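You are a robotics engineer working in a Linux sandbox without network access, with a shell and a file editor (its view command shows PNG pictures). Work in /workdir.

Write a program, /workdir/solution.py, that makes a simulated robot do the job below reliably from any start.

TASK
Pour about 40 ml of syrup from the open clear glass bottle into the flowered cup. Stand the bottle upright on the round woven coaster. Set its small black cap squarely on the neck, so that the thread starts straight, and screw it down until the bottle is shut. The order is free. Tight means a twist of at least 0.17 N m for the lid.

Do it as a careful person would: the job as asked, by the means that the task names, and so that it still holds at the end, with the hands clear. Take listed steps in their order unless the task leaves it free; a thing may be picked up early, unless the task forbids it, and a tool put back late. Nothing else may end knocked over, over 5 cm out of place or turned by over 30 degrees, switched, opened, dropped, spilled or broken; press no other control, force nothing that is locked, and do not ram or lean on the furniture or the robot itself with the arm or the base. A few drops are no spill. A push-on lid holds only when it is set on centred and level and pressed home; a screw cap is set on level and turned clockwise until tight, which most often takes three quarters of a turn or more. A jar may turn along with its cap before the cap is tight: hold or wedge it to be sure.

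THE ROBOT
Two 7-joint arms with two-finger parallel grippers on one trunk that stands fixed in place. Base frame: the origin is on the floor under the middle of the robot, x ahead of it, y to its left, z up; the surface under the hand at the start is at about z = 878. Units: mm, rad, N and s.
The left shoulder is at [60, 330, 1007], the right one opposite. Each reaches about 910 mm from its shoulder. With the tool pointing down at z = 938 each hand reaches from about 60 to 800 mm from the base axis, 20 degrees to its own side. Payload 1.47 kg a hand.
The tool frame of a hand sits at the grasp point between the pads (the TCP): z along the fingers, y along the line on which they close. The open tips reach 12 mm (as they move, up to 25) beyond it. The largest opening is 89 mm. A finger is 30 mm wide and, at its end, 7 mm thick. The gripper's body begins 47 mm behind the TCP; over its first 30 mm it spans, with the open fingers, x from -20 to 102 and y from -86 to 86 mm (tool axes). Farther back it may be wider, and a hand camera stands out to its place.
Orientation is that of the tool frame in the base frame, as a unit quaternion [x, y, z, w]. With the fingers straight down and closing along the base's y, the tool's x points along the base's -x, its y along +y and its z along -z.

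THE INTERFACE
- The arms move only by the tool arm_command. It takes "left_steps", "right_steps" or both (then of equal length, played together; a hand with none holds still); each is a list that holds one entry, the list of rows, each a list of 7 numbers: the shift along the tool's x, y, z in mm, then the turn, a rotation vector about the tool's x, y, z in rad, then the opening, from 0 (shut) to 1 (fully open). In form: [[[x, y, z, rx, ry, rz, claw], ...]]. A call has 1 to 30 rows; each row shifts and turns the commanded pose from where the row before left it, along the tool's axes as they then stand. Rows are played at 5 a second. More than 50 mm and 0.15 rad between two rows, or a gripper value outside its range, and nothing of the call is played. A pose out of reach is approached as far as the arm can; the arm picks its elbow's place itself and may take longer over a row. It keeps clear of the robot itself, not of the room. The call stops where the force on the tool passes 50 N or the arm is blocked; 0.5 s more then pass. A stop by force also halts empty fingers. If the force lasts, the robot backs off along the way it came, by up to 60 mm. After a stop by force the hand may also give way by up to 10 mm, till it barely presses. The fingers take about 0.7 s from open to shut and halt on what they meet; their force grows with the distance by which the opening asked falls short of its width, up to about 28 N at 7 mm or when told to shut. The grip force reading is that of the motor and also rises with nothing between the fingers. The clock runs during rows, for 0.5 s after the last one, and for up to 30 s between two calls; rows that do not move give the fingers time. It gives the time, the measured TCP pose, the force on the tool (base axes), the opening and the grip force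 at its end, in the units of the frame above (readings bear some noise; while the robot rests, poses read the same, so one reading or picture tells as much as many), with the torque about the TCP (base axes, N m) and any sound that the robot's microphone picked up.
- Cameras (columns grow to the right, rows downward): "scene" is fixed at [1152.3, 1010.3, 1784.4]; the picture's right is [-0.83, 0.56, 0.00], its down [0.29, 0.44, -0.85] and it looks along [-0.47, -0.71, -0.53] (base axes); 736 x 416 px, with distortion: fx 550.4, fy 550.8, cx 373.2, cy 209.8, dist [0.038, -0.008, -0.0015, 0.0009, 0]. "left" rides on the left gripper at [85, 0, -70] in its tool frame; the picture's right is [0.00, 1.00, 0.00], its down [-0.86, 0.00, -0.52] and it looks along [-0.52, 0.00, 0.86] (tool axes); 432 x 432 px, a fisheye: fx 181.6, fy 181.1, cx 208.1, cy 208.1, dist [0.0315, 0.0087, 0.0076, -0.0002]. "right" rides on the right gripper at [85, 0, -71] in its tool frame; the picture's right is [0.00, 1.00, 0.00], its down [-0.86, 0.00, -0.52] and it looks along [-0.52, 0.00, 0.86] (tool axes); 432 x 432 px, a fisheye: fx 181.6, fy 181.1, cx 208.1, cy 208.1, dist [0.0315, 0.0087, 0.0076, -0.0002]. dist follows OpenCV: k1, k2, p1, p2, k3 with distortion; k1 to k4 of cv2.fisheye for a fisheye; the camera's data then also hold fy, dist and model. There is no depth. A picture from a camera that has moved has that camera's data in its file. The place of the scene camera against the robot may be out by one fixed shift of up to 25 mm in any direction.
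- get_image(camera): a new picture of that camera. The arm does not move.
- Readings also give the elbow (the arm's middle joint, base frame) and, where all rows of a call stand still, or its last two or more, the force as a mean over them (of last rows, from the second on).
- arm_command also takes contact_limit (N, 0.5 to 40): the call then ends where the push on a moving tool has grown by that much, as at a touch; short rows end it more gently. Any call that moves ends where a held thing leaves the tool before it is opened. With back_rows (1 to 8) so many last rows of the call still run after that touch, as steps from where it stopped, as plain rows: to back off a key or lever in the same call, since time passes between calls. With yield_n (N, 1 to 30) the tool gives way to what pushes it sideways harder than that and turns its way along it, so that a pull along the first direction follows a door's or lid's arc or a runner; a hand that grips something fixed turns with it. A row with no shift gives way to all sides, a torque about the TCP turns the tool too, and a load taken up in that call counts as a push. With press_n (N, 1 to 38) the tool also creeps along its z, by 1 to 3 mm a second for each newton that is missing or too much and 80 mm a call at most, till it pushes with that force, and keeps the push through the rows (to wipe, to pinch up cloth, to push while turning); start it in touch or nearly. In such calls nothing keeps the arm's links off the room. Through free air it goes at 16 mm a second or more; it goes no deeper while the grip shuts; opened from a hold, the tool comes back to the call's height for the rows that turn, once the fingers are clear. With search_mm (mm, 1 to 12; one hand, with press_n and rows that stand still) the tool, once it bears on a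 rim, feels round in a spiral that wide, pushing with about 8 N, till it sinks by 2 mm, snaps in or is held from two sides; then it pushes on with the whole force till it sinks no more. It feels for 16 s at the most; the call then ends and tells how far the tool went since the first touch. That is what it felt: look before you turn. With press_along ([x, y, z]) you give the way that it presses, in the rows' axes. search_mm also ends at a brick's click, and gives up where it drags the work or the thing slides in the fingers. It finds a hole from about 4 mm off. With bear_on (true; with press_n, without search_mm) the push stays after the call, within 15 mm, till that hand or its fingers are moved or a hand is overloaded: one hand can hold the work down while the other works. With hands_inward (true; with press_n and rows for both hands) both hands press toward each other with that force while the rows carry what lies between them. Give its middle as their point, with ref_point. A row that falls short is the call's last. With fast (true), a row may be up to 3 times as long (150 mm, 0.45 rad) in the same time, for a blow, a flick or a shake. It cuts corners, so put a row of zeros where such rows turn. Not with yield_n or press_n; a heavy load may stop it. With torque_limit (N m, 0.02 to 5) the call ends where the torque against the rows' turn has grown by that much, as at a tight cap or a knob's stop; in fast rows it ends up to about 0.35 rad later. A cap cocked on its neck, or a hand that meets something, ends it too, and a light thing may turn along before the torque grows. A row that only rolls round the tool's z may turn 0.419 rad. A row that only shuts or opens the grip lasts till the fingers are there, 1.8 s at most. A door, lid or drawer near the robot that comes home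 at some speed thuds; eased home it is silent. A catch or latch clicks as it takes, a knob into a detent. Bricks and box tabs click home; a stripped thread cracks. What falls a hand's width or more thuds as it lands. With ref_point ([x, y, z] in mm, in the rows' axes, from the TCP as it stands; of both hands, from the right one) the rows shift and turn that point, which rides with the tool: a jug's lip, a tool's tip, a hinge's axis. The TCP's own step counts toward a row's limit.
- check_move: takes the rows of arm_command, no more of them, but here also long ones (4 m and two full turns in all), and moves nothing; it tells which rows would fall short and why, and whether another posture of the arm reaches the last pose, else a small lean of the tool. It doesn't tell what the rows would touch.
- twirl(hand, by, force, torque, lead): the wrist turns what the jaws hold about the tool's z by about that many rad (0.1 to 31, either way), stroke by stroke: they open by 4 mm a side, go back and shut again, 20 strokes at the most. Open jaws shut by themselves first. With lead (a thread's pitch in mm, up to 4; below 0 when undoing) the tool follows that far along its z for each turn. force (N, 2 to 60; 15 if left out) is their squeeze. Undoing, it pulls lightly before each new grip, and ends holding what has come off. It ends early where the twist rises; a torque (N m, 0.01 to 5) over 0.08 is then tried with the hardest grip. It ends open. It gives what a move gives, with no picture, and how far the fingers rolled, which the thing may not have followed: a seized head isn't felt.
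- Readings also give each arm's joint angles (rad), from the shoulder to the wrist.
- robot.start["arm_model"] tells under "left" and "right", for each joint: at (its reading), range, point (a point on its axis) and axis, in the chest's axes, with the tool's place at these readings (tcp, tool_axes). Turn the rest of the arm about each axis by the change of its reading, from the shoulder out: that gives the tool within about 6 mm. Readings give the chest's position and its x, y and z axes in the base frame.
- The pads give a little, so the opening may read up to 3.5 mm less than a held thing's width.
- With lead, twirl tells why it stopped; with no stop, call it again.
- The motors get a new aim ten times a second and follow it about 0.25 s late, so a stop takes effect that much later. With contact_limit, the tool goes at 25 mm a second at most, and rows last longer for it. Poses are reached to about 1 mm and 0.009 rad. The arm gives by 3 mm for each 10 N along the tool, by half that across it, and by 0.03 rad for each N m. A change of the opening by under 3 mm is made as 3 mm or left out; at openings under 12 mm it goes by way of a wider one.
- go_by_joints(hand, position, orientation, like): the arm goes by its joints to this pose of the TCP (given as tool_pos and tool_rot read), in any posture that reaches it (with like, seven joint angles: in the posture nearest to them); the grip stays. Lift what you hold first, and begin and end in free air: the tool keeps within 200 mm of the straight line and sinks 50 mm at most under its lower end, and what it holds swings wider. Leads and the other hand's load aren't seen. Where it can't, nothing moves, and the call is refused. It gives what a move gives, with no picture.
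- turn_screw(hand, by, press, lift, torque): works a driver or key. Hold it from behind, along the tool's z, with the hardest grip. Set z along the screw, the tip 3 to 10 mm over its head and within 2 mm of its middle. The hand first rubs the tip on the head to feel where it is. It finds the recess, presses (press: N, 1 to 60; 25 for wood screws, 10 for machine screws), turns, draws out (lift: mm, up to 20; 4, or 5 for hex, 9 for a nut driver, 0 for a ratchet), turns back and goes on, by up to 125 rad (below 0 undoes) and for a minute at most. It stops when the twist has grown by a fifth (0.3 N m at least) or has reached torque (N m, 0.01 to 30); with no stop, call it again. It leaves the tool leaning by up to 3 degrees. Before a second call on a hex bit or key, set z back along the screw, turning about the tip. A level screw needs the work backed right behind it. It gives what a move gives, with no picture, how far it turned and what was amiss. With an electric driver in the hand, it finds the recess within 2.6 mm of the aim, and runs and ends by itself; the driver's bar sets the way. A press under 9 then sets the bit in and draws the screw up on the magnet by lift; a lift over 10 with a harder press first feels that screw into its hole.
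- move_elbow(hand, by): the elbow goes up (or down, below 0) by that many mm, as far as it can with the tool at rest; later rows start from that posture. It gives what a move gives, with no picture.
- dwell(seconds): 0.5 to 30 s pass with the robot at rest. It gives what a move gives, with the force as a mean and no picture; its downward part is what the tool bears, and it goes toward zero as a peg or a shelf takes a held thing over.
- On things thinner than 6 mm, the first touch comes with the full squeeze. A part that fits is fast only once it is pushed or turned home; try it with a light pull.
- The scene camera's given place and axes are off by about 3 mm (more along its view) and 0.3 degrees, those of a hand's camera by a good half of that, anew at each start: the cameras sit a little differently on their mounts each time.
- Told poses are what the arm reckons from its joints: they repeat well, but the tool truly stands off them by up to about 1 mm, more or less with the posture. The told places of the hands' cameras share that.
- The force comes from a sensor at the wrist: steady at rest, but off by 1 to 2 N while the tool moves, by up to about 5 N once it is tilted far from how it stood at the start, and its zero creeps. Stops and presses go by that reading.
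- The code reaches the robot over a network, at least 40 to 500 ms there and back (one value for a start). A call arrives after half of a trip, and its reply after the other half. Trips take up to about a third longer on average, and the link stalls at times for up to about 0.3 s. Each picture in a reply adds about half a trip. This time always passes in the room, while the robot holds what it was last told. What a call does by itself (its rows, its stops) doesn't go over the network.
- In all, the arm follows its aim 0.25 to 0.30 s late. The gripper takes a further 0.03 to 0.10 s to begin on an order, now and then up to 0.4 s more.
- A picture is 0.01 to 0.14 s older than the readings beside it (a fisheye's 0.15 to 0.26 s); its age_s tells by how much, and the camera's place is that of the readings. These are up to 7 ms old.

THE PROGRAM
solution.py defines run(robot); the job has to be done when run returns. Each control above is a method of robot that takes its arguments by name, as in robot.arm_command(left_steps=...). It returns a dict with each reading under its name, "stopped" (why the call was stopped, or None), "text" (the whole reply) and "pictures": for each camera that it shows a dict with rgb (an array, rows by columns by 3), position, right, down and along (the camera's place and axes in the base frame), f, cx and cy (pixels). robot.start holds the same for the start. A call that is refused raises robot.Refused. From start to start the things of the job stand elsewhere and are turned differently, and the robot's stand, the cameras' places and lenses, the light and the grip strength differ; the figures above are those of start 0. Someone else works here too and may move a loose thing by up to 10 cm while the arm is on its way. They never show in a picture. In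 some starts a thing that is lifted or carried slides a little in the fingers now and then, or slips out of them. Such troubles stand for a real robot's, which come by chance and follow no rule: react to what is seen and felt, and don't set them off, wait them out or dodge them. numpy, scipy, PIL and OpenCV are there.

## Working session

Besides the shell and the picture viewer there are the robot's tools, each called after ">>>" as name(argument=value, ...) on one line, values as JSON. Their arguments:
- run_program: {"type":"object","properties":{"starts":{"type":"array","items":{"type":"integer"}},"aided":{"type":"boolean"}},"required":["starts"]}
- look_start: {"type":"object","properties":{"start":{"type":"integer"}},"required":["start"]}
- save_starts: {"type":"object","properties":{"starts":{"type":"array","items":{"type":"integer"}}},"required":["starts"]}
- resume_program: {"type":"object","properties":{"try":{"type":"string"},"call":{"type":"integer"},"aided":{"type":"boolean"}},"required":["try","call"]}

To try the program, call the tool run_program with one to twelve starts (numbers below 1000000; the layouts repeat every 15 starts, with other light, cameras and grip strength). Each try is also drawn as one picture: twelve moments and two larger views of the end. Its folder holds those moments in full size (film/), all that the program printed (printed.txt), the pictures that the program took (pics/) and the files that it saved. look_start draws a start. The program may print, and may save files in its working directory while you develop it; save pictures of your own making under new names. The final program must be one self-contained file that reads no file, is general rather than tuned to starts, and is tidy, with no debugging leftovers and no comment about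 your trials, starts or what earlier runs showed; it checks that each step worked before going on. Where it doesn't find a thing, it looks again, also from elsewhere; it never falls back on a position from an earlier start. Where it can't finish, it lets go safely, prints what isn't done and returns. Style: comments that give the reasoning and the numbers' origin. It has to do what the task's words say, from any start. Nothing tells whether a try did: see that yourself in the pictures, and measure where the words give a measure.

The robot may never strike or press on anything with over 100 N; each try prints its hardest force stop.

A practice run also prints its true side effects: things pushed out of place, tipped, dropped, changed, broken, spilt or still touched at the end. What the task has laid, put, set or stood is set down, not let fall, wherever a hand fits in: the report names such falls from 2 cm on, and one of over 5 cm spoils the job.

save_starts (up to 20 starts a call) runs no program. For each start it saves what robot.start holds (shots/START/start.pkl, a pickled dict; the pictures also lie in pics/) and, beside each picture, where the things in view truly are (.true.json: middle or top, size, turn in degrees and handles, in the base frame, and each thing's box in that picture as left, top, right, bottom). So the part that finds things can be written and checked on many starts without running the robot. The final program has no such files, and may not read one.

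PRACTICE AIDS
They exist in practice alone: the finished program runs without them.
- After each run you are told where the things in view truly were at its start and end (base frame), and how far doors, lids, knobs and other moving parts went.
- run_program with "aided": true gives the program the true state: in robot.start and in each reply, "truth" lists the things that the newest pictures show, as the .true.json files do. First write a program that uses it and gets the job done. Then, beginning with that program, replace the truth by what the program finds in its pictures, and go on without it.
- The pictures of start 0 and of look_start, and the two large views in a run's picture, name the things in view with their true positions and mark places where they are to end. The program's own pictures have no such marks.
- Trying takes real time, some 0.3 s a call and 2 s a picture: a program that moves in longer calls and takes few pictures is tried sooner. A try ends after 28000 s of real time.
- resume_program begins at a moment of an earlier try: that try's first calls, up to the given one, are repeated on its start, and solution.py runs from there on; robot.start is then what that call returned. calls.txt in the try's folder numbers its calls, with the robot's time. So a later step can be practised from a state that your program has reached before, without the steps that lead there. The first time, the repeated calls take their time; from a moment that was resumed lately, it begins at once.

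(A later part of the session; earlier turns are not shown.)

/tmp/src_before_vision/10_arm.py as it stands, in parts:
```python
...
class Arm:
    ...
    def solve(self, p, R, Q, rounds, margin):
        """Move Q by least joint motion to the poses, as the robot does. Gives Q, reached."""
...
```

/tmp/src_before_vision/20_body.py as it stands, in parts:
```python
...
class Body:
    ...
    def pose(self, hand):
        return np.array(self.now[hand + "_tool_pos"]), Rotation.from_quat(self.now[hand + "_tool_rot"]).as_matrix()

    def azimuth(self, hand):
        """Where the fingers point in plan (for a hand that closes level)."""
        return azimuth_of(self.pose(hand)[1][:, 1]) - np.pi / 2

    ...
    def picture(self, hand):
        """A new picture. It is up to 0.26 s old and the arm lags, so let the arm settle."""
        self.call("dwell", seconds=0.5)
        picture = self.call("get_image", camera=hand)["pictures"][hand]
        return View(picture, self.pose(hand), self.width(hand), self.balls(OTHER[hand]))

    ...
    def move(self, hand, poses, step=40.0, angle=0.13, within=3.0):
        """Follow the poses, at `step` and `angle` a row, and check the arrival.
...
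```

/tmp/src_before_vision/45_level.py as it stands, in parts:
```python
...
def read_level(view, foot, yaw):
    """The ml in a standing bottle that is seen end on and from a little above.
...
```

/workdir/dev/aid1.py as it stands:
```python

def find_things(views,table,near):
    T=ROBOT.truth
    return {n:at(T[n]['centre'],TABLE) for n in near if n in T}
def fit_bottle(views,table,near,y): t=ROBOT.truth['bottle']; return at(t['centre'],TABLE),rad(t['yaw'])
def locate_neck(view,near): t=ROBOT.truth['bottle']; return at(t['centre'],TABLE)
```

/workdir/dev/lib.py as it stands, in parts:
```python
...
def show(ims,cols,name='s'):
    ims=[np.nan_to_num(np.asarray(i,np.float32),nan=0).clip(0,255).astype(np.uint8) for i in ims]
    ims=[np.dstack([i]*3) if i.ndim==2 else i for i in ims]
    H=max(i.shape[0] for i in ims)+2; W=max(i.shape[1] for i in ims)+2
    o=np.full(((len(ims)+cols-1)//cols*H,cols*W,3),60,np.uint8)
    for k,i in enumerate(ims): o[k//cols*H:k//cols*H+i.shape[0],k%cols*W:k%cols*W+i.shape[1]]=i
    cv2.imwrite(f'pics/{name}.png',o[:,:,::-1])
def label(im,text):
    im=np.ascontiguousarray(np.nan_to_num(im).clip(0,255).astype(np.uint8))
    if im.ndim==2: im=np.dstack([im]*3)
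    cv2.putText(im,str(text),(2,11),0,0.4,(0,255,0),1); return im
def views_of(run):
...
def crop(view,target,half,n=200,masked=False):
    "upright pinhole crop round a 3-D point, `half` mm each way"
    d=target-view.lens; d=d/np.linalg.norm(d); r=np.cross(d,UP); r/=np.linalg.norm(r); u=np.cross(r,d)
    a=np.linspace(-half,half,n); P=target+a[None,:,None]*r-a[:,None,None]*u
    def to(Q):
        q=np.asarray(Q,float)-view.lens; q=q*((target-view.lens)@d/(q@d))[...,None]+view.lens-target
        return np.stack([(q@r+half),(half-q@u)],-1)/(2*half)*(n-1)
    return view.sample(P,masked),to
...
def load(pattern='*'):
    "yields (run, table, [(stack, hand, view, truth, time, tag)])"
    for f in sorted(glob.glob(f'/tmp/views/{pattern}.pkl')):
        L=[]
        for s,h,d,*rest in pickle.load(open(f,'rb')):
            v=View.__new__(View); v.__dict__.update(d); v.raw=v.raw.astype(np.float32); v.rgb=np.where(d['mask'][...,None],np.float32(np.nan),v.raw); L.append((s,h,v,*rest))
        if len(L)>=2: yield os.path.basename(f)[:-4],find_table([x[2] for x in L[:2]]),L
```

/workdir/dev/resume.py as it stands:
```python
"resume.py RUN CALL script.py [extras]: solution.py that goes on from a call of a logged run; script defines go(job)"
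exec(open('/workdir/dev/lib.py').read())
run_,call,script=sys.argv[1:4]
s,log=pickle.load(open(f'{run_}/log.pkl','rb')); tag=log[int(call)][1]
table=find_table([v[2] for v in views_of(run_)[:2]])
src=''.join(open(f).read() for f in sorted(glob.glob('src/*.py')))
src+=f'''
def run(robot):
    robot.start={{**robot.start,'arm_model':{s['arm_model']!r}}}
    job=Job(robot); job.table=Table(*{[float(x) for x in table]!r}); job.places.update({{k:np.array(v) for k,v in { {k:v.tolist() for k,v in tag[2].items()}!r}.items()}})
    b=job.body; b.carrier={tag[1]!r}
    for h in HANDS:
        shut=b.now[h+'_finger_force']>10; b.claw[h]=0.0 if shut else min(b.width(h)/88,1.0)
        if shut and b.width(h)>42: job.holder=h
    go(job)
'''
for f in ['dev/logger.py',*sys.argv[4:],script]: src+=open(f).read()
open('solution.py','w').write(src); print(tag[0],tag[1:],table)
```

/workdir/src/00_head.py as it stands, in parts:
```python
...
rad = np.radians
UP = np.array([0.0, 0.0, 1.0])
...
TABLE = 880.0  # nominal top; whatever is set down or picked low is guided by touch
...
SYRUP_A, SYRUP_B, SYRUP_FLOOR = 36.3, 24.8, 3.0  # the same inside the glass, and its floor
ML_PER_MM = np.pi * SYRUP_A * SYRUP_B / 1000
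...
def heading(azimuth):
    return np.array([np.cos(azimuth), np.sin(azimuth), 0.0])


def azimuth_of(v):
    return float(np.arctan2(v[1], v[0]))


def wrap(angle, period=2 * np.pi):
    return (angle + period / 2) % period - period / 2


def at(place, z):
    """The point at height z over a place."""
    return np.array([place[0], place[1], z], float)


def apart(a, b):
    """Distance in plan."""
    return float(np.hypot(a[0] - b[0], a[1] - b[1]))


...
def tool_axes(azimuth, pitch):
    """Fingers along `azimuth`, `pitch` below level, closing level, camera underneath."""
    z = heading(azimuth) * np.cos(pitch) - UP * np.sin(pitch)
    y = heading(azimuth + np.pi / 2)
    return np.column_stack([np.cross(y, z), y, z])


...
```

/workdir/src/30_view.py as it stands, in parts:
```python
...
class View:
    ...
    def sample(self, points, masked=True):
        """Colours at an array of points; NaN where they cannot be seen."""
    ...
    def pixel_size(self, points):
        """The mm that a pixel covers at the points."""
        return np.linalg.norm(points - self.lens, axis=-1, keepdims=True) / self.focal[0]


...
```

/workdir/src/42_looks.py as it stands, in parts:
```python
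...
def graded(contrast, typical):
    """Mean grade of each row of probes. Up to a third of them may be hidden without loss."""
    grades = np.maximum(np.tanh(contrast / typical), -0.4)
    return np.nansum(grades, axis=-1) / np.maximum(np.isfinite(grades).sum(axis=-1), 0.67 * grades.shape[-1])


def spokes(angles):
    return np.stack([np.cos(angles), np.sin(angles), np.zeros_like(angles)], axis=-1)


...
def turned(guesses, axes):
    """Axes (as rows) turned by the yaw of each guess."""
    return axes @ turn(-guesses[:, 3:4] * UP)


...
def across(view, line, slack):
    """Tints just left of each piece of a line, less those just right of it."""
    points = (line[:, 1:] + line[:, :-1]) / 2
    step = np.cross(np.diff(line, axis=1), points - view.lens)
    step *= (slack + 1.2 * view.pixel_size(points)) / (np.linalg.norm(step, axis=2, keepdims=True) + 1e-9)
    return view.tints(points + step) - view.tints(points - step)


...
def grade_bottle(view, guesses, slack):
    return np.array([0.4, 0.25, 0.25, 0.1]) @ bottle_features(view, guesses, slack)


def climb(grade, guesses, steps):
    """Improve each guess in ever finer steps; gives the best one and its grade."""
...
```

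View /workdir/pics/bottle.png

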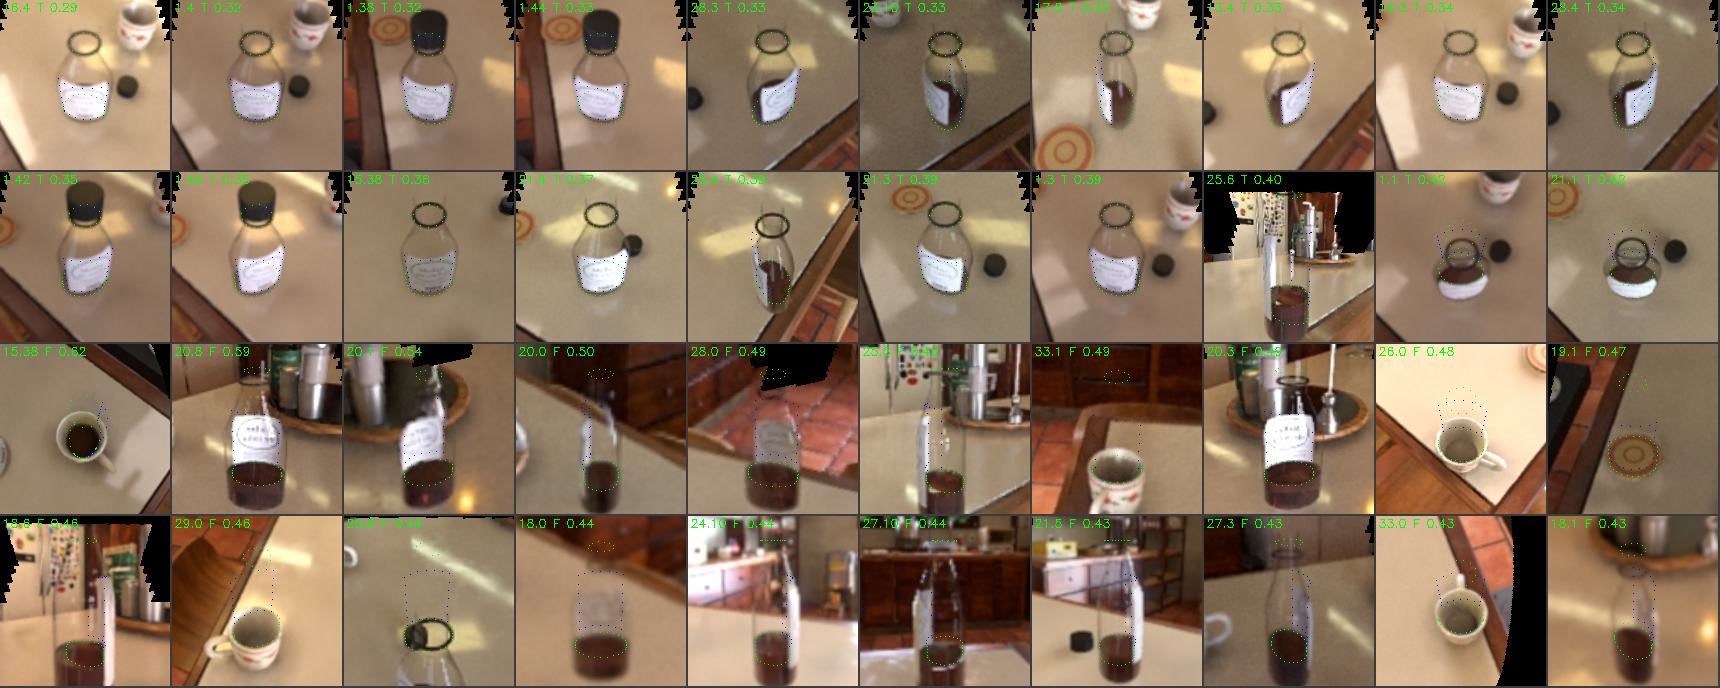

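View /workdir/pics/cap.png

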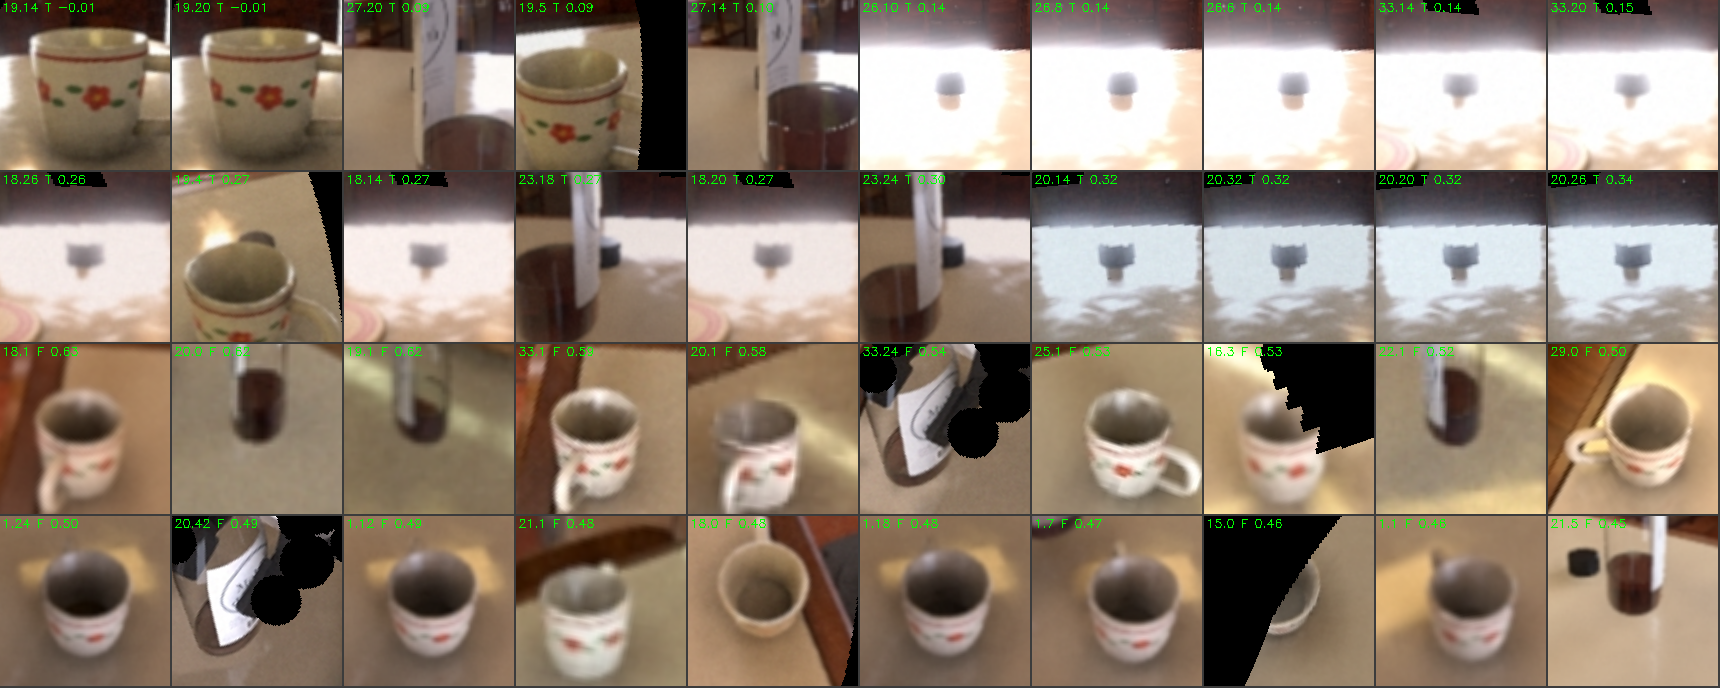

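```bash
cd /workdir && cp src/45_level.py /tmp/old_level.py && cat > /tmp/a.py <<'E'
exec(open('/workdir/dev/lib.py').read())
def arc_edge(view,arc,direction,values,typ,mode):
    c=across(view,arc+values[:,None,None]*direction,0)
    if mode==0: g=graded(-c[0],typ)
    else:
        line=arc+values[:,None,None]*direction; pts=(line[:,1:]+line[:,:-1])/2
        step=np.cross(np.diff(line,axis=1),pts-view.lens); step*=1.2*view.pixel_size(pts)/np.linalg.norm(step,axis=2,keepdims=True)
        a,b=view.sample(pts+step).mean(2),view.sample(pts-step).mean(2); d=b-a
        g=graded(d/(np.nanmax(d,axis=0).clip(25)),1.5) if mode==1 else graded(d/np.nanmax(d.mean(1)),typ*2)
    w=np.maximum(g-0.7*g.max(),0)*(np.abs(values-values[g.argmax()])<3)
    return np.average(values,weights=w+1e-12),g.max()
def level2(view,g,typ=.8,mode=0,a=4,b=9):
    ax=turned(g[None],np.diag([SYRUP_A,SYRUP_B,0.]))[0]; base=g[:3]+SYRUP_FLOOR*UP
    l=np.linalg.solve((ax+np.diag([0,0,1])).T,view.lens-base); t=np.arctan2(l[1],l[0])+np.linspace(-.75,.75,31)
    ahead=heading(azimuth_of(base-view.lens))
    d,s1=arc_edge(view,base+spokes(t)@ax,ahead,np.arange(-8,8,.2),typ,mode)
    h,s2=arc_edge(view,base+d*ahead-spokes(t)@ax,UP,np.arange(5,55,.2),typ,mode)
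    return ML_PER_MM*h
R=[]
for run,table,L in load('0[12][0189]_*'):
    if run<'018': continue
    n=0; print(run)
    for k,(s,h,v,T,t,tag) in enumerate(L):
        if s.endswith('pulse>observe'): n+=1
        f=at(T['bottle']['centre'],TABLE); yaw=rad(T['bottle']['yaw'])
        if 'close_in' in s and np.linalg.norm(v.lens-f)<230 and T['bottle']['centre'][2]>960:
            g,sc=climb(lambda G,sl: grade_bottle(v,G,sl),np.array([[*f,yaw,d] for d in (18,28,38)]),(2,2,0,.1,4))
            r=[read_level(v,f,yaw),g[4]*ML_PER_MM,level2(v,g),level2(v,g,mode=1),level2(v,g,mode=2)]
            R.append((run,n,h,s.startswith('pour>regrip') or 'pulse' in s,r)); print('  ',k,n,h,s[:12],np.array(r).round(1),(g[:2]-f[:2]).round(1),round(np.degrees(wrap(g[3]-yaw))))
from collections import defaultdict
for lab,sel in (('same spot',lambda x:x[3]),('all left',lambda x:x[2]=='left')):
    G=defaultdict(list)
    for x in R:
        if sel(x): G[x[:2]].append(x[4])
    D=np.vstack([(np.array(v)-np.mean(v,axis=0))*np.sqrt(len(v)/(len(v)-1)) for v in G.values() if len(v)>1]); print(lab,len(D),D.std(0),np.abs(D).max(0))
E
python3 /tmp/a.py | cut -c1-110
```

```text
018_start16
   6 0 left pour>bring_b [108.6 106.8 106.6 108.8 108.7] [-1.   0.9] 6
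   9 0 left pour>regrip> [109.1 108.9 107.8 109.3 109.1] [-2.2 -2.2] -5
   12 1 left pour>regrip> [96.8 97.6 95.8 97.2 97.2] [-2.5 -1.1] -4
   15 2 left pour>regrip> [80.4 79.9 79.4 81.  80.9] [-1.6 -0.6] 1
   18 3 left pour>regrip> [63.  62.2 61.7 63.1 63.1] [-1.5 -0.5] 3
   21 3 left cap>regrip>c [63.4 61.5 62.2 63.8 63.8] [-1.6 -0.2] 1
018_start19
   6 0 left pour>bring_b [21.2 40.3 43.1 44.1 44.1] [-1.  -2.5] -2
   11 0 left pour>bring_b [86.8 87.  85.9 87.6 87.5] [-2.1 -3.5] -4
   14 0 left pour>regrip> [87.  86.3 86.3 87.7 87.8] [-1.6 -2.9] 2
   17 1 left pour>regrip> [68.1 67.2 67.5 69.1 69.2] [-1.6 -3. ] 2
   20 2 left pour>regrip> [54.7 53.7 54.2 55.7 55.8] [-1.  -2.8] 3
   23 3 left pour>regrip> [34.4 33.2 33.8 35.1 35.1] [-1.1 -2.4] 1
   26 3 left cap>regrip>c [29.1 31.1 31.1 31.3 31.5] [-1.5 -2.1] 0
019_start16
   52 0 left go>regrip>cl [97.9 98.3 97.1 98.5 98.4] [-2.1 -1.8] -4
020_start15
   6 0 left pour>bring_b [109.7 106.1 106.8 108.5 108.1] [0.2 0.1] 5
   9 0 left pour>regrip> [109.6 106.1 107.8 109.3 109.2] [0.4 0.6] 4
   12 1 left pour>regrip> [105.9 106.1 106.2 107.1 107.3] [-2.1  1.5] -3
   15 2 left pour>regrip> [101.2  99.  101.  102.  102.1] [-0.4  0.8] -1
   18 3 left pour>regrip> [100.6  99.7 100.1 101.2 101.2] [-0.6  1.8] -1
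   21 4 left pour>regrip> [96.  96.2 95.9 97.  97.1] [-1.6  1.1] -3
   24 5 left pour>regrip> [78.9 77.1 78.1 79.4 79.4] [-0.5  0.9] -1
   27 6 left pour>regrip> [74.2 73.5 73.7 75.  75.1] [-1.4  0.9] -1
   30 7 left pour>regrip> [73.  71.4 72.3 73.6 73.7] [-0.2  1.2] -1
   32 7 left pour>pulse>c [72.6 71.4 72.2 73.6 73.7] [-0.2  1.8] -2
   35 8 left pour>regrip> [63.4 60.8 62.3 63.6 63.6] [-0.6  0.9] 1
   41 8 left cap>bring_bo [58.3 62.2 60.7 62.7 63. ] [-1.5 -2.6] -1
   43 8 left cap>regrip>c [61.3 60.1 60.2 61.1 61.2] [-3.1 -0.1] 1
020_start17
   6 0 right pour>bring_b [96.1 94.  93.  95.6 95.4] [ 3.  -0.1] 0
   11 0 left pour>bring_b [71.8 60.1 91.8 92.7 92.8] [ 0.8 -0.4] 1
   14 0 left pour>regrip> [94.6 92.6 93.6 95.  95. ] [ 2.  -1.1] 1
   17 1 left pour>regrip> [87.8 85.6 86.6 88.  88. ] [ 1.9 -1. ] 1
   20 2 left pour>regrip> [73.5 72.1 72.5 74.  74. ] [1.9 0.1] 2
   23 3 left pour>regrip> [70.1 67.9 68.8 70.4 70.4] [ 2.4 -0.5] 2
   26 4 left pour>regrip> [55.6 53.7 54.8 56.2 56.2] [ 2.1 -0.2] 3
   29 5 left pour>regrip> [47.6 46.7 46.8 48.2 48.2] [ 2.  -0.6] 3
   32 6 left pour>regrip> [44.3 44.5 43.9 45.2 45.2] [ 1.1 -0.5] -2
   35 7 left pour>regrip> [39.2 38.2 38.6 39.9 39.9] [ 1.2 -0.8] 0
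   38 8 left pour>regrip> [39.8 38.2 39.  40.3 40.3] [1.2 0. ] -2
   41 8 left cap>regrip>c [36.9 36.8 36.7 37.4 37.5] [ 1.2 -0.6] -1
020_start18
   6 0 right pour>bring_b [111.4 111.  110.7 112.4 112.4] [ 0.2 -2.8] 0
   11 0 left pour>bring_b [115.9 116.  115.6 116.8 116.7] [ 0.  -2.9] -2
   14 0 left pour>regrip> [119.1 116.7 116.7 118.9 118.9] [-0.8 -1.6] -2
   17 1 left pour>regrip> [111.6 108.9 109.7 111.6 111.6] [-1.4 -2.6] -2
   20 2 left pour>regrip> [109.8 107.5 107.9 109.8 109.7] [-1.2 -2.4] 0
   23 3 left pour>regrip> [90.5 89.1 89.  90.9 90.8] [-1.6 -2.8] 1
   26 4 left pour>regrip> [84.2 82.  82.6 84.4 84.4] [-1.5 -3. ] 0
   29 5 left pour>regrip> [73.  72.8 71.9 73.6 73.6] [-0.8 -2.8] 1
   31 5 left pour>pulse>c [73.2 72.8 72.8 74.4 74.5] [-0.2 -3.5] 4
020_start20
   6 0 right pour>bring_b [112.5 111.  111.8 113.  112.7] [ 3.8 -2.9] -4
   11 0 left pour>bring_b [102.8 100.4 101.9 102.9 103. ] [-4.4  3.4] -3
   14 0 left pour>regrip> [102.7 101.1 101.7 102.8 102.8] [-3.2  5. ] 3
   17 1 left pour>regrip> [96.8 95.5 95.9 97.  96.9] [-5.8  4.4] -3
   20 2 left pour>regrip> [71.7 72.1 71.3 72.2 72.2] [-3.8  5.2] 3
   23 3 left pour>regrip> [68.3 67.9 67.8 68.7 68.7] [-4.9  4.1] -2
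   26 4 left pour>regrip> [66.6 65.  65.9 66.9 66.9] [-4.4  4.5] -1
   29 5 left pour>regrip> [64.4 64.3 64.1 65.  65. ] [-5.1  4.2] -1
   32 6 left pour>regrip> [51.4 50.9 51.  51.9 51.9] [-4.5  3.8] -3
   35 7 left pour>regrip> [50.3 50.2 49.8 50.7 50.7] [-4.5  3.8] -3
   38 8 left pour>regrip> [36.6 36.8 36.4 37.2 37.2] [-5.2  4. ] -5
   41 8 left cap>regrip>c [36.8 34.6 36.5 37.2 37.3] [1.5 6.1] -4
021_start21
   6 0 left pour>bring_b [90.6 89.8 89.3 90.9 90.9] [ 2.5 -3.2] 1
   9 0 left pour>regrip> [92.  91.2 90.9 92.  91.9] [3.9 0. ] 0
   12 1 left pour>regrip> [57.9 58.  57.3 58.5 58.4] [ 3.4 -0.8] -2
   15 2 left pour>regrip> [53.4 53.7 52.5 53.6 53.6] [ 3.9 -0.5] 1
   18 2 left cap>regrip>c [52.9 52.3 52.3 53.7 53.7] [-1.6 -3.6] 1
021_start22
   6 0 right pour>bring_b [107.9 107.5 107.6 108.3 108.2] [-0.5 -3.4] -1
   11 0 left pour>bring_b [107.7 104.6 106.6 107.4 107.4] [0.  1.8] 2
   14 0 left pour>regrip> [106.9 104.6 106.1 107.  107. ] [-1.4 -0.1] 2
   17 1 left pour>regrip> [75.3 73.5 74.4 75.4 75.3] [-1.2  0.5] 1
   20 2 left pour>regrip> [65.9 65.  65.2 66.2 66.1] [-1.5  0.8] 1
   23 2 left cap>regrip>c [64.6 65.  64.9 65.4 65.5] [0. 2.] 1
021_start23
   6 0 right pour>bring_b [ 49.   37.5 102.8 103.7  36.7] [-1.6 -0.4] 2
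   8 0 right pour>bring_b [ 25.8 102.5 102.5 104.  103.9] [-2.  -1.5] 2
   13 0 left pour>bring_b [ 80.   70.7 134.5 135.1  87. ] [-2.4  1. ] -6
   15 0 left pour>bring_b [ 83.4  89.1 129.9 130.5  87.4] [-2.8  0.9] -6
   18 0 left pour>regrip> [98.3 89.1 93.4 96.3 96. ] [0.5 3.4] 14
   21 1 left pour>regrip> [63.  60.1 61.3 63.1 63.1] [-1.   1.6] 1
   24 2 left pour>regrip> [56.1 55.1 55.5 57.1 57.2] [-2.1  2. ] -3
   27 2 left cap>regrip>c [ 49.4  50.2 136.8  50.6  50.5] [-1.   2.1] 0
021_start24
   6 0 right pour>bring_b [ 49.6  33.2 126.2 126.8 127.7] [0.1 3.5] 3
   11 0 left pour>bring_b [115.4 113.1 114.  115.8 115.8] [ 2.6 -1.1] 2
   14 0 left pour>regrip> [ 70.6 116.  114.4 115.9 115.9] [ 1.  -1.4] -3
   17 1 left pour>regrip> [43.7 42.4 42.7 44.3 44.3] [ 1.6 -0.2] 2
   20 2 left pour>regrip> [33.3 31.8 32.2 33.7 33.7] [ 2.2 -0.8] 2
   23 3 left pour>regrip> [31.5 31.8 30.7 32.1 32.2] [ 1.2 -1. ] -3
   26 3 left cap>regrip>c [31.4 32.5 30.7 32.2 32.2] [ 0.2 -1.4] -5
021_start25
   6 0 right pour>bring_b [ 19.9 101.8 100.7 102.6 102.3] [ 1.1 -0.1] -3
   11 0 left pour>bring_b [90.2 87.  87.5 89.7 89.5] [ 0.8 -4. ] 1
   14 0 left pour>regrip> [109.4 106.1 108.2 109.9 109.9] [ 2.  -3.2] 1
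   17 1 left pour>regrip> [73.4 74.2 72.1 73.8 73.7] [-0.1 -3.2] -3
   20 2 left pour>regrip> [70.5 68.6 69.3 71.  71.1] [ 1.6 -3.8] 1
   23 2 left cap>regrip>c [70.1 69.3 69.1 70.7 70.7] [ 0.4 -3.1] 1
021_start26
   6 0 left pour>bring_b [99.4 98.3 98.3 99.5 99.4] [ 1.2 -1.6] 1
   8 0 left pour>bring_b [98.9 98.3 97.6 98.9 98.8] [ 0.9 -0.9] 2
   10 0 left pour>bring_b [100.3  99.   98.3  99.6  99.6] [ 0.9 -1.8] 1
   13 0 left pour>regrip> [99.8 98.3 98.2 98.3 98.5] [ 0.1 -3. ] 3
   16 1 left pour>regrip> [62.7 70.7 67.8 69.2 69. ] [ 1.  -2.9] 5
   18 1 left pour>pulse>l [71.3 66.5 70.9 71.6 71.6] [-1.4 -2.1] -1
   21 2 left pour>regrip> [64.6 61.5 65.7 66.6 66.6] [-0.2 -2. ] 2
   24 3 left pour>regrip> [63.2 65.  62.  63.  63. ] [-0.5 -1.1] 0
   26 3 left pour>pulse>l [63.3 61.5 59.7 61.  60.8] [ 0.4 -2.4] 5
   29 4 left pour>regrip> [62.1 59.4 59.3 60.3 60.3] [ 1.1 -2.6] 4
   32 4 left cap>regrip>c [58.4 57.3 57.2 58.1 58.1] [ 0.9 -3.8] 6
021_start27
   6 0 right pour>bring_b [117.3 117.4 116.9 118.2 118.2] [0.6 0.5] 0
   11 0 left pour>bring_b [20.8 96.2 93.2 95.  94.9] [-0.4  2.6] -1
   14 0 left pour>regrip> [100.7 112.4 113.8 114.7 114.7] [-0.5  1.6] 0
   17 1 left pour>regrip> [68.1 66.5 66.8 68.2 68.2] [-0.9  1.6] 0
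   20 2 left pour>regrip> [60.2 59.4 58.9 60.2 60.3] [-0.9  2.2] -1
   23 2 left cap>regrip>c [56.9 56.6 56.8 57.1 57.4] [-2.1  1.2] -1
021_start28
   6 0 left pour>bring_b [114.9 115.2 115.5 116.2 116.1] [-3.1 -2.1] 3
   8 0 left pour>bring_b [115.4 116.  115.4 116.  116. ] [-2.9 -1.9] 0
   11 0 left pour>regrip> [113.5 113.8 113.9 114.9 115. ] [-0.9 -3. ] 1
   13 0 left pour>pulse>l [113.8 113.8 113.7 115.1 115. ] [-0.9 -2.9] -1
   16 1 left pour>regrip> [77.2 77.8 78.3 79.7 80. ] [-1.4 -2.9] 1
   19 2 left pour>regrip> [73.9 74.9 75.8 77.2 77.3] [-1.2 -3.6] 0
   22 2 left cap>bring_bo [76.2 76.4 75.9 76.9 77. ] [-0.8 -4. ] -1
   24 2 left cap>regrip>c [75.6 77.1 76.  76.9 76.9] [-3.4 -1.6] -1
   31 2 left stand_on_coa [76.  76.4 76.1 77.  77. ] [-3.5 -1.4] -1
021_start29
   6 0 right pour>bring_b [88.7 90.5 88.6 89.3 89.3] [-2.2 -0.1] 0
   11 0 left pour>bring_b [88.1 87.  87.3 88.5 88.5] [-0.4 -1.9] -1
   14 0 left pour>regrip> [88.3 87.  87.1 88.4 88.4] [ 0.2 -1.2] 0
   17 1 left pour>regrip> [54.1 53.  53.2 54.4 54.4] [-0.2 -1.8] -1
   20 2 left pour>regrip> [47.7 47.4 47.  48.3 48.3] [-0.4 -1.4] -1
   23 2 left cap>regrip>c [47.6 46.  46.  47.8 47.7] [-0.5 -0.9] -2
021_start33
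   6 0 right pour>bring_b [91.1 92.6 90.9 92.3 92.4] [-1.   2.1] -1
   11 0 left pour>bring_b [91.1 90.5 90.2 91.4 91.4] [-3.   4.4] -1
   14 0 left pour>regrip> [92.1 90.5 91.  92.6 92.6] [0.2 4.9] -2
   17 1 left pour>regrip> [60.1 58.7 59.1 60.7 60.7] [0.9 5.9] -2
   20 2 left pour>regrip> [50.1 50.2 49.6 51.2 51.2] [0.5 6. ] -3
   23 2 left cap>regrip>c [50.1 50.2 49.4 50.8 50.9] [1.1 5.4] -4
same spot 10 [2.73 1.75 1.26 1.04 1.1 ] [6.08 3.   2.23 1.71 1.84]
all left 79 [13.36  7.36 11.74  7.25  6.05] [56.49 37.81 57.44 35.59 35.53]
```

```bash
cd /workdir && cat > /tmp/a.py <<'E'
exec(open('/workdir/dev/lib.py').read())
want={'021_start23':[6,13,15,18,21,27],'021_start24':[6,11,14],'021_start25':[6,11,14],'021_start27':[6,11,14],'018_start19':[6],'020_start17':[11],'020_start20':[6,11,14],'021_start26':[16,21,24,29]}
ims=[]
for r,ks in want.items():
  for run,table,L in load(r):
    for k in ks:
        s,h,v,T,t,tag=L[k]; f=at(T['bottle']['centre'],TABLE)
        im,to=crop(v,f+35*UP,60,280); ims.append(label(im,f'{run[9:]}.{k} {h}'))
show(ims,6)
E
python3 /tmp/a.py
```

```text
(no output)
```

View /workdir/pics/s.png

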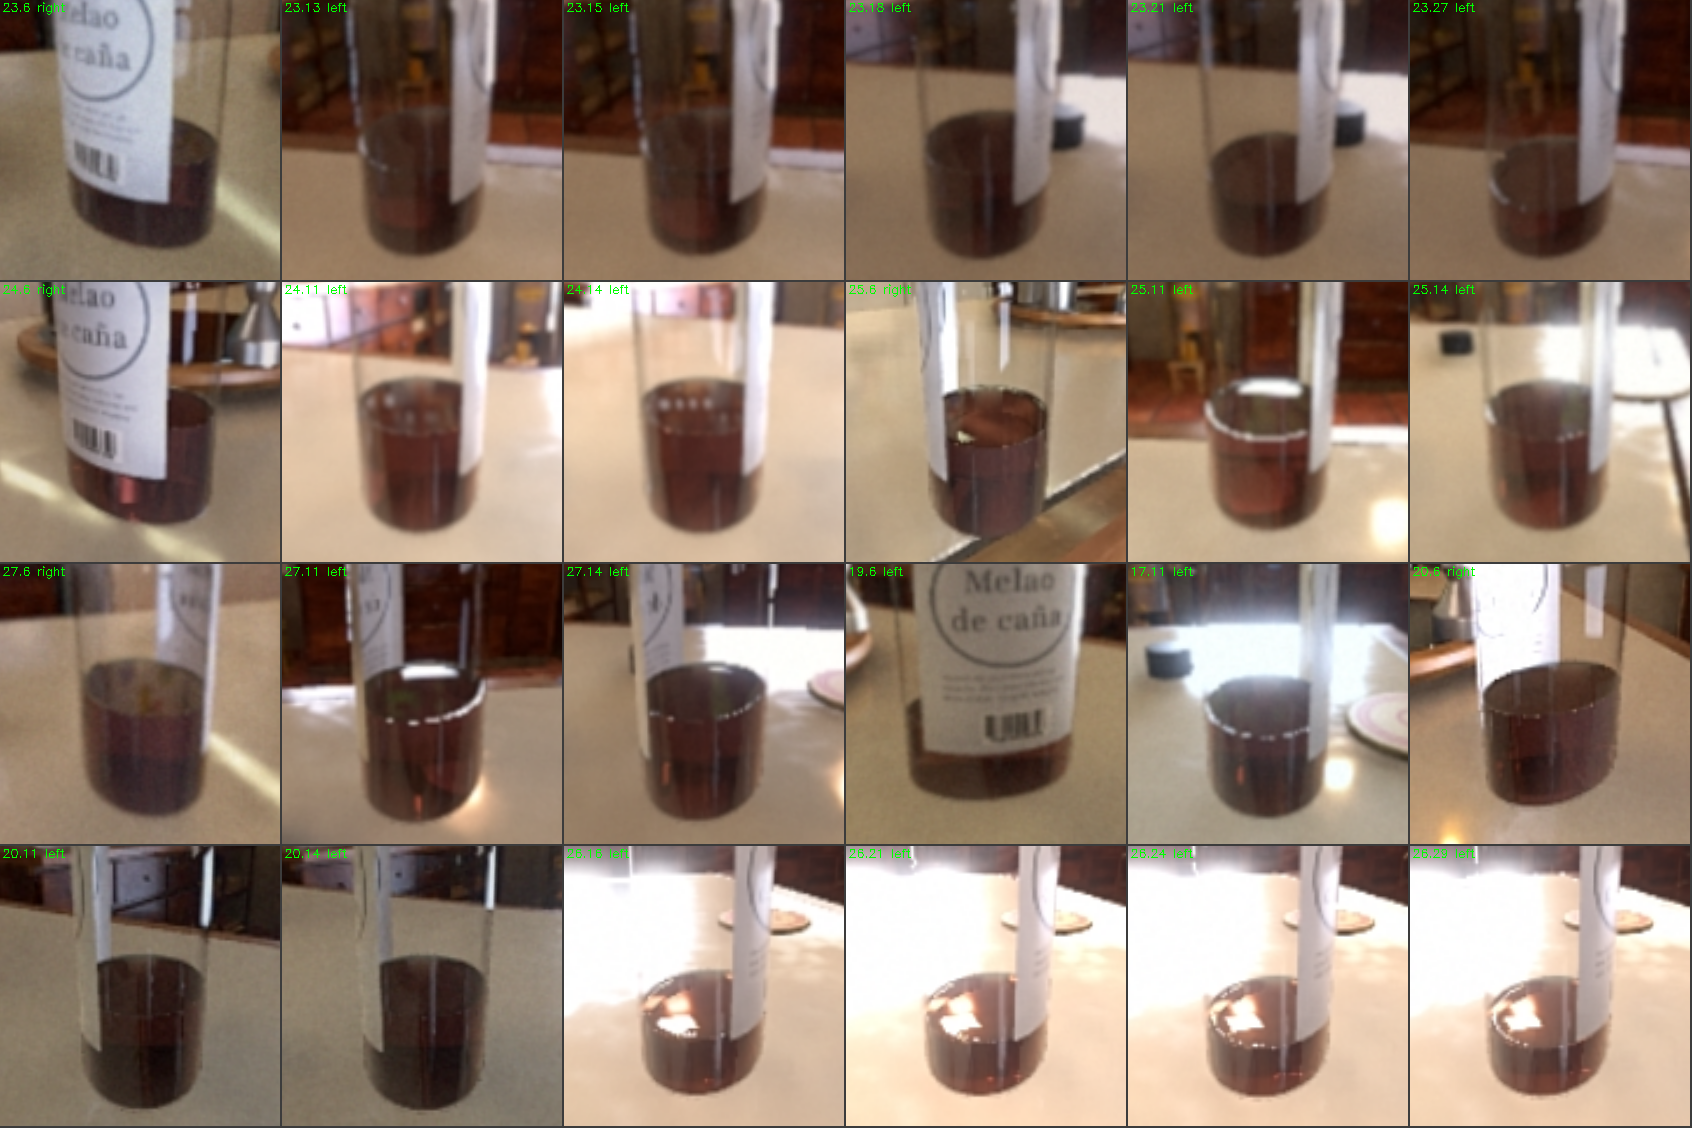

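```bash
cd /workdir && python3 - <<'E'
exec(open('/workdir/dev/lib.py').read())
for r,ks in (('021_start25',(11,14)),('021_start26',(16,)),('021_start27',(14,))):
    s,log=pickle.load(open(f'runs/{r}/log.pkl','rb')); idx=[i for i,l in enumerate(log) if l[0]=='get_image']
    print(r,[(k,idx[k]) for k in ks])
E
sed -n 78,84p runs/021_start25/calls.txt | cut -c1-150
cat > dev/x3.py <<'E'
def go(job):
    b=job.body; p,R=b.pose('left'); az=b.azimuth('left')
    for up,pitch in ((0,45),(20,45),(40,45),(60,45),(80,45),(60,55)):
        b.move('left',[(p+up*UP,tool_axes(az,rad(pitch)))],30.0); b.picture('left')
E
```

```text
021_start25 [(11, 64), (14, 81)]
021_start26 [(16, 91)]
021_start27 [(14, 84)]
78 128.6 s get_image
79 129.9 s arm_command
80 131.2 s arm_command
81 132.3 s dwell
82 132.5 s get_image
83 134.1 s arm_command
84 136.1 s arm_command
```

```bash
cd /workdir && python3 dev/resume.py runs/021_start25 82 dev/x3.py dev/aid1.py
```

```text
pour>regrip>shut_on_bottle>move>play (None, {'cup': array([579.25,  85.89, 880.  ]), 'cap': array([ 580., -200.,  880.]), 'coaster': array([ 392., -112.,  880.]), 'tray': array([1176.,  -52.,  880.]), 'bottle': array([433.,  58., 880.])}) Table(near=np.float64(376.0), right=np.float64(-376.0), left=np.float64(272.0))
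```

>>> resume_program(try="021_start25", call=82, aided=true)

```text
start 25: the program ran to its end; ended at 146 s after 18 calls; force stops 0; side effects: none; picture: runs/022_start25/film.png
truly, at the start (base frame, mm): syrup bottle middle [683.0, -347.0, 971.0], turned -133.0 degrees; floral cup middle [589.0, 69.0, 914.0], turned -60.0 degrees; woven coaster middle [392.0, -112.0, 883.0], turned 84.0 degrees; lid middle [580.0, -200.0, 891.0], turned -90.0 degrees
truly, at the end (base frame, mm): syrup bottle middle [433.0, 58.0, 971.0], turned -80.0 degrees; floral cup middle [589.0, 69.0, 914.0], turned -60.0 degrees; woven coaster middle [392.0, -112.0, 883.0], turned 84.0 degrees; lid middle [580.0, -200.0, 891.0], turned -90.0 degrees
calls 18 time 146.2
```

```bash
cd /workdir && python3 dev/resume.py runs/021_start25 65 dev/x3.py dev/aid1.py
```

```text
pour>bring_bottle>take_bottle>grasp>shut_on_bottle>move>play (None, {'cup': array([579.25,  85.89, 880.  ]), 'cap': array([ 580., -200.,  880.]), 'coaster': array([ 392., -112.,  880.]), 'tray': array([1176.,  -52.,  880.]), 'bottle': array([ 506., -315.,  880.])}) Table(near=np.float64(376.0), right=np.float64(-376.0), left=np.float64(272.0))
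```

>>> resume_program(try="021_start25", call=65, aided=true)

```text
start 25: the program ran to its end; ended at 116 s after 18 calls; force stops 0; side effects: none; picture: runs/023_start25/film.png
truly, at the start (base frame, mm): syrup bottle middle [683.0, -347.0, 971.0], turned -133.0 degrees; floral cup middle [589.0, 69.0, 914.0], turned -60.0 degrees; woven coaster middle [392.0, -112.0, 883.0], turned 84.0 degrees; lid middle [580.0, -200.0, 891.0], turned -90.0 degrees
truly, at the end (base frame, mm): syrup bottle middle [506.0, -315.0, 971.0], turned -86.0 degrees; floral cup middle [589.0, 69.0, 914.0], turned -60.0 degrees; woven coaster middle [392.0, -112.0, 883.0], turned 84.0 degrees; lid middle [580.0, -200.0, 891.0], turned -90.0 degrees
calls 18 time 115.4
```

```bash
cd /workdir && python3 dev/resume.py runs/021_start26 92 dev/x3.py dev/aid1.py
```

```text
pour>regrip>shut_on_bottle>move>play (None, {'cup': array([516.92, 148.72, 880.  ]), 'cap': array([ 630., -300.,  880.]), 'coaster': array([ 519., -114.,  880.]), 'tray': array([1224., -148.,  880.]), 'bottle': array([657.,  96., 880.])}) Table(near=np.float64(424.0), right=np.float64(-468.0), left=np.float64(172.0))
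```

>>> resume_program(try="021_start26", call=92, aided=true)

```text
start 26: the program ran to its end; ended at 159 s after 14 calls; force stops 0; side effects: none; picture: runs/024_start26/film.png
truly, at the start (base frame, mm): syrup bottle middle [799.0, -87.0, 971.0], turned -53.0 degrees; floral cup middle [498.0, 144.0, 914.0], turned -166.0 degrees; woven coaster middle [519.0, -114.0, 883.0], turned -146.0 degrees
truly, at the end (base frame, mm): syrup bottle middle [657.0, 96.0, 971.0], turned -120.0 degrees; floral cup middle [498.0, 144.0, 914.0], turned -166.0 degrees; woven coaster middle [519.0, -114.0, 883.0], turned -146.0 degrees; lid middle [630.0, -300.0, 891.0], turned -90.0 degrees
truly, parts that move: turntable turns from 0 (shut) to 360 (open) degrees: 0 at the start, 0 to 0 on the way, 0 at the end
Traceback (most recent call last):
  File "solution.py", line 1425, in run
    try: _run(robot)
         ~~~~^^^^^^^
  File "solution.py", line 1398, in run
    go(job)
    ~~^^^^^
  File "solution.py", line 1438, in go
    b.move('left',[(p+up*UP,tool_axes(az,rad(pitch)))],30.0); b.picture('left')
    ~~~~~~^^^^^^^^^^^^^^^^^^^^^^^^^^^^^^^^^^^^^^^^^^^^^^^^^^
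  File "solution.py", line 454, in move
    raise Setback(f"the {hand} hand did not arrive ({stopped or 'out of reach'})")
<run_path>.Setback: the left hand did not arrive (out of reach)
calls 14 time 159.2
```

```bash
cd /workdir && cat > /tmp/a.py <<'E'
exec(open('/workdir/dev/lib.py').read())
ims=[]
for run in sorted(glob.glob('runs/02[234]_*')):
    for tag,h,v,T,now in views_of(run):
        f=at(T['bottle']['centre'],TABLE)
        im,to=crop(v,f+25*UP,55,280); ims.append(label(im,f'{run[5:]} {v.lens[2]-TABLE:.0f} {apart(v.lens,f):.0f}'))
show(ims,6)
E
python3 /tmp/a.py
```

```text
(no output)
```

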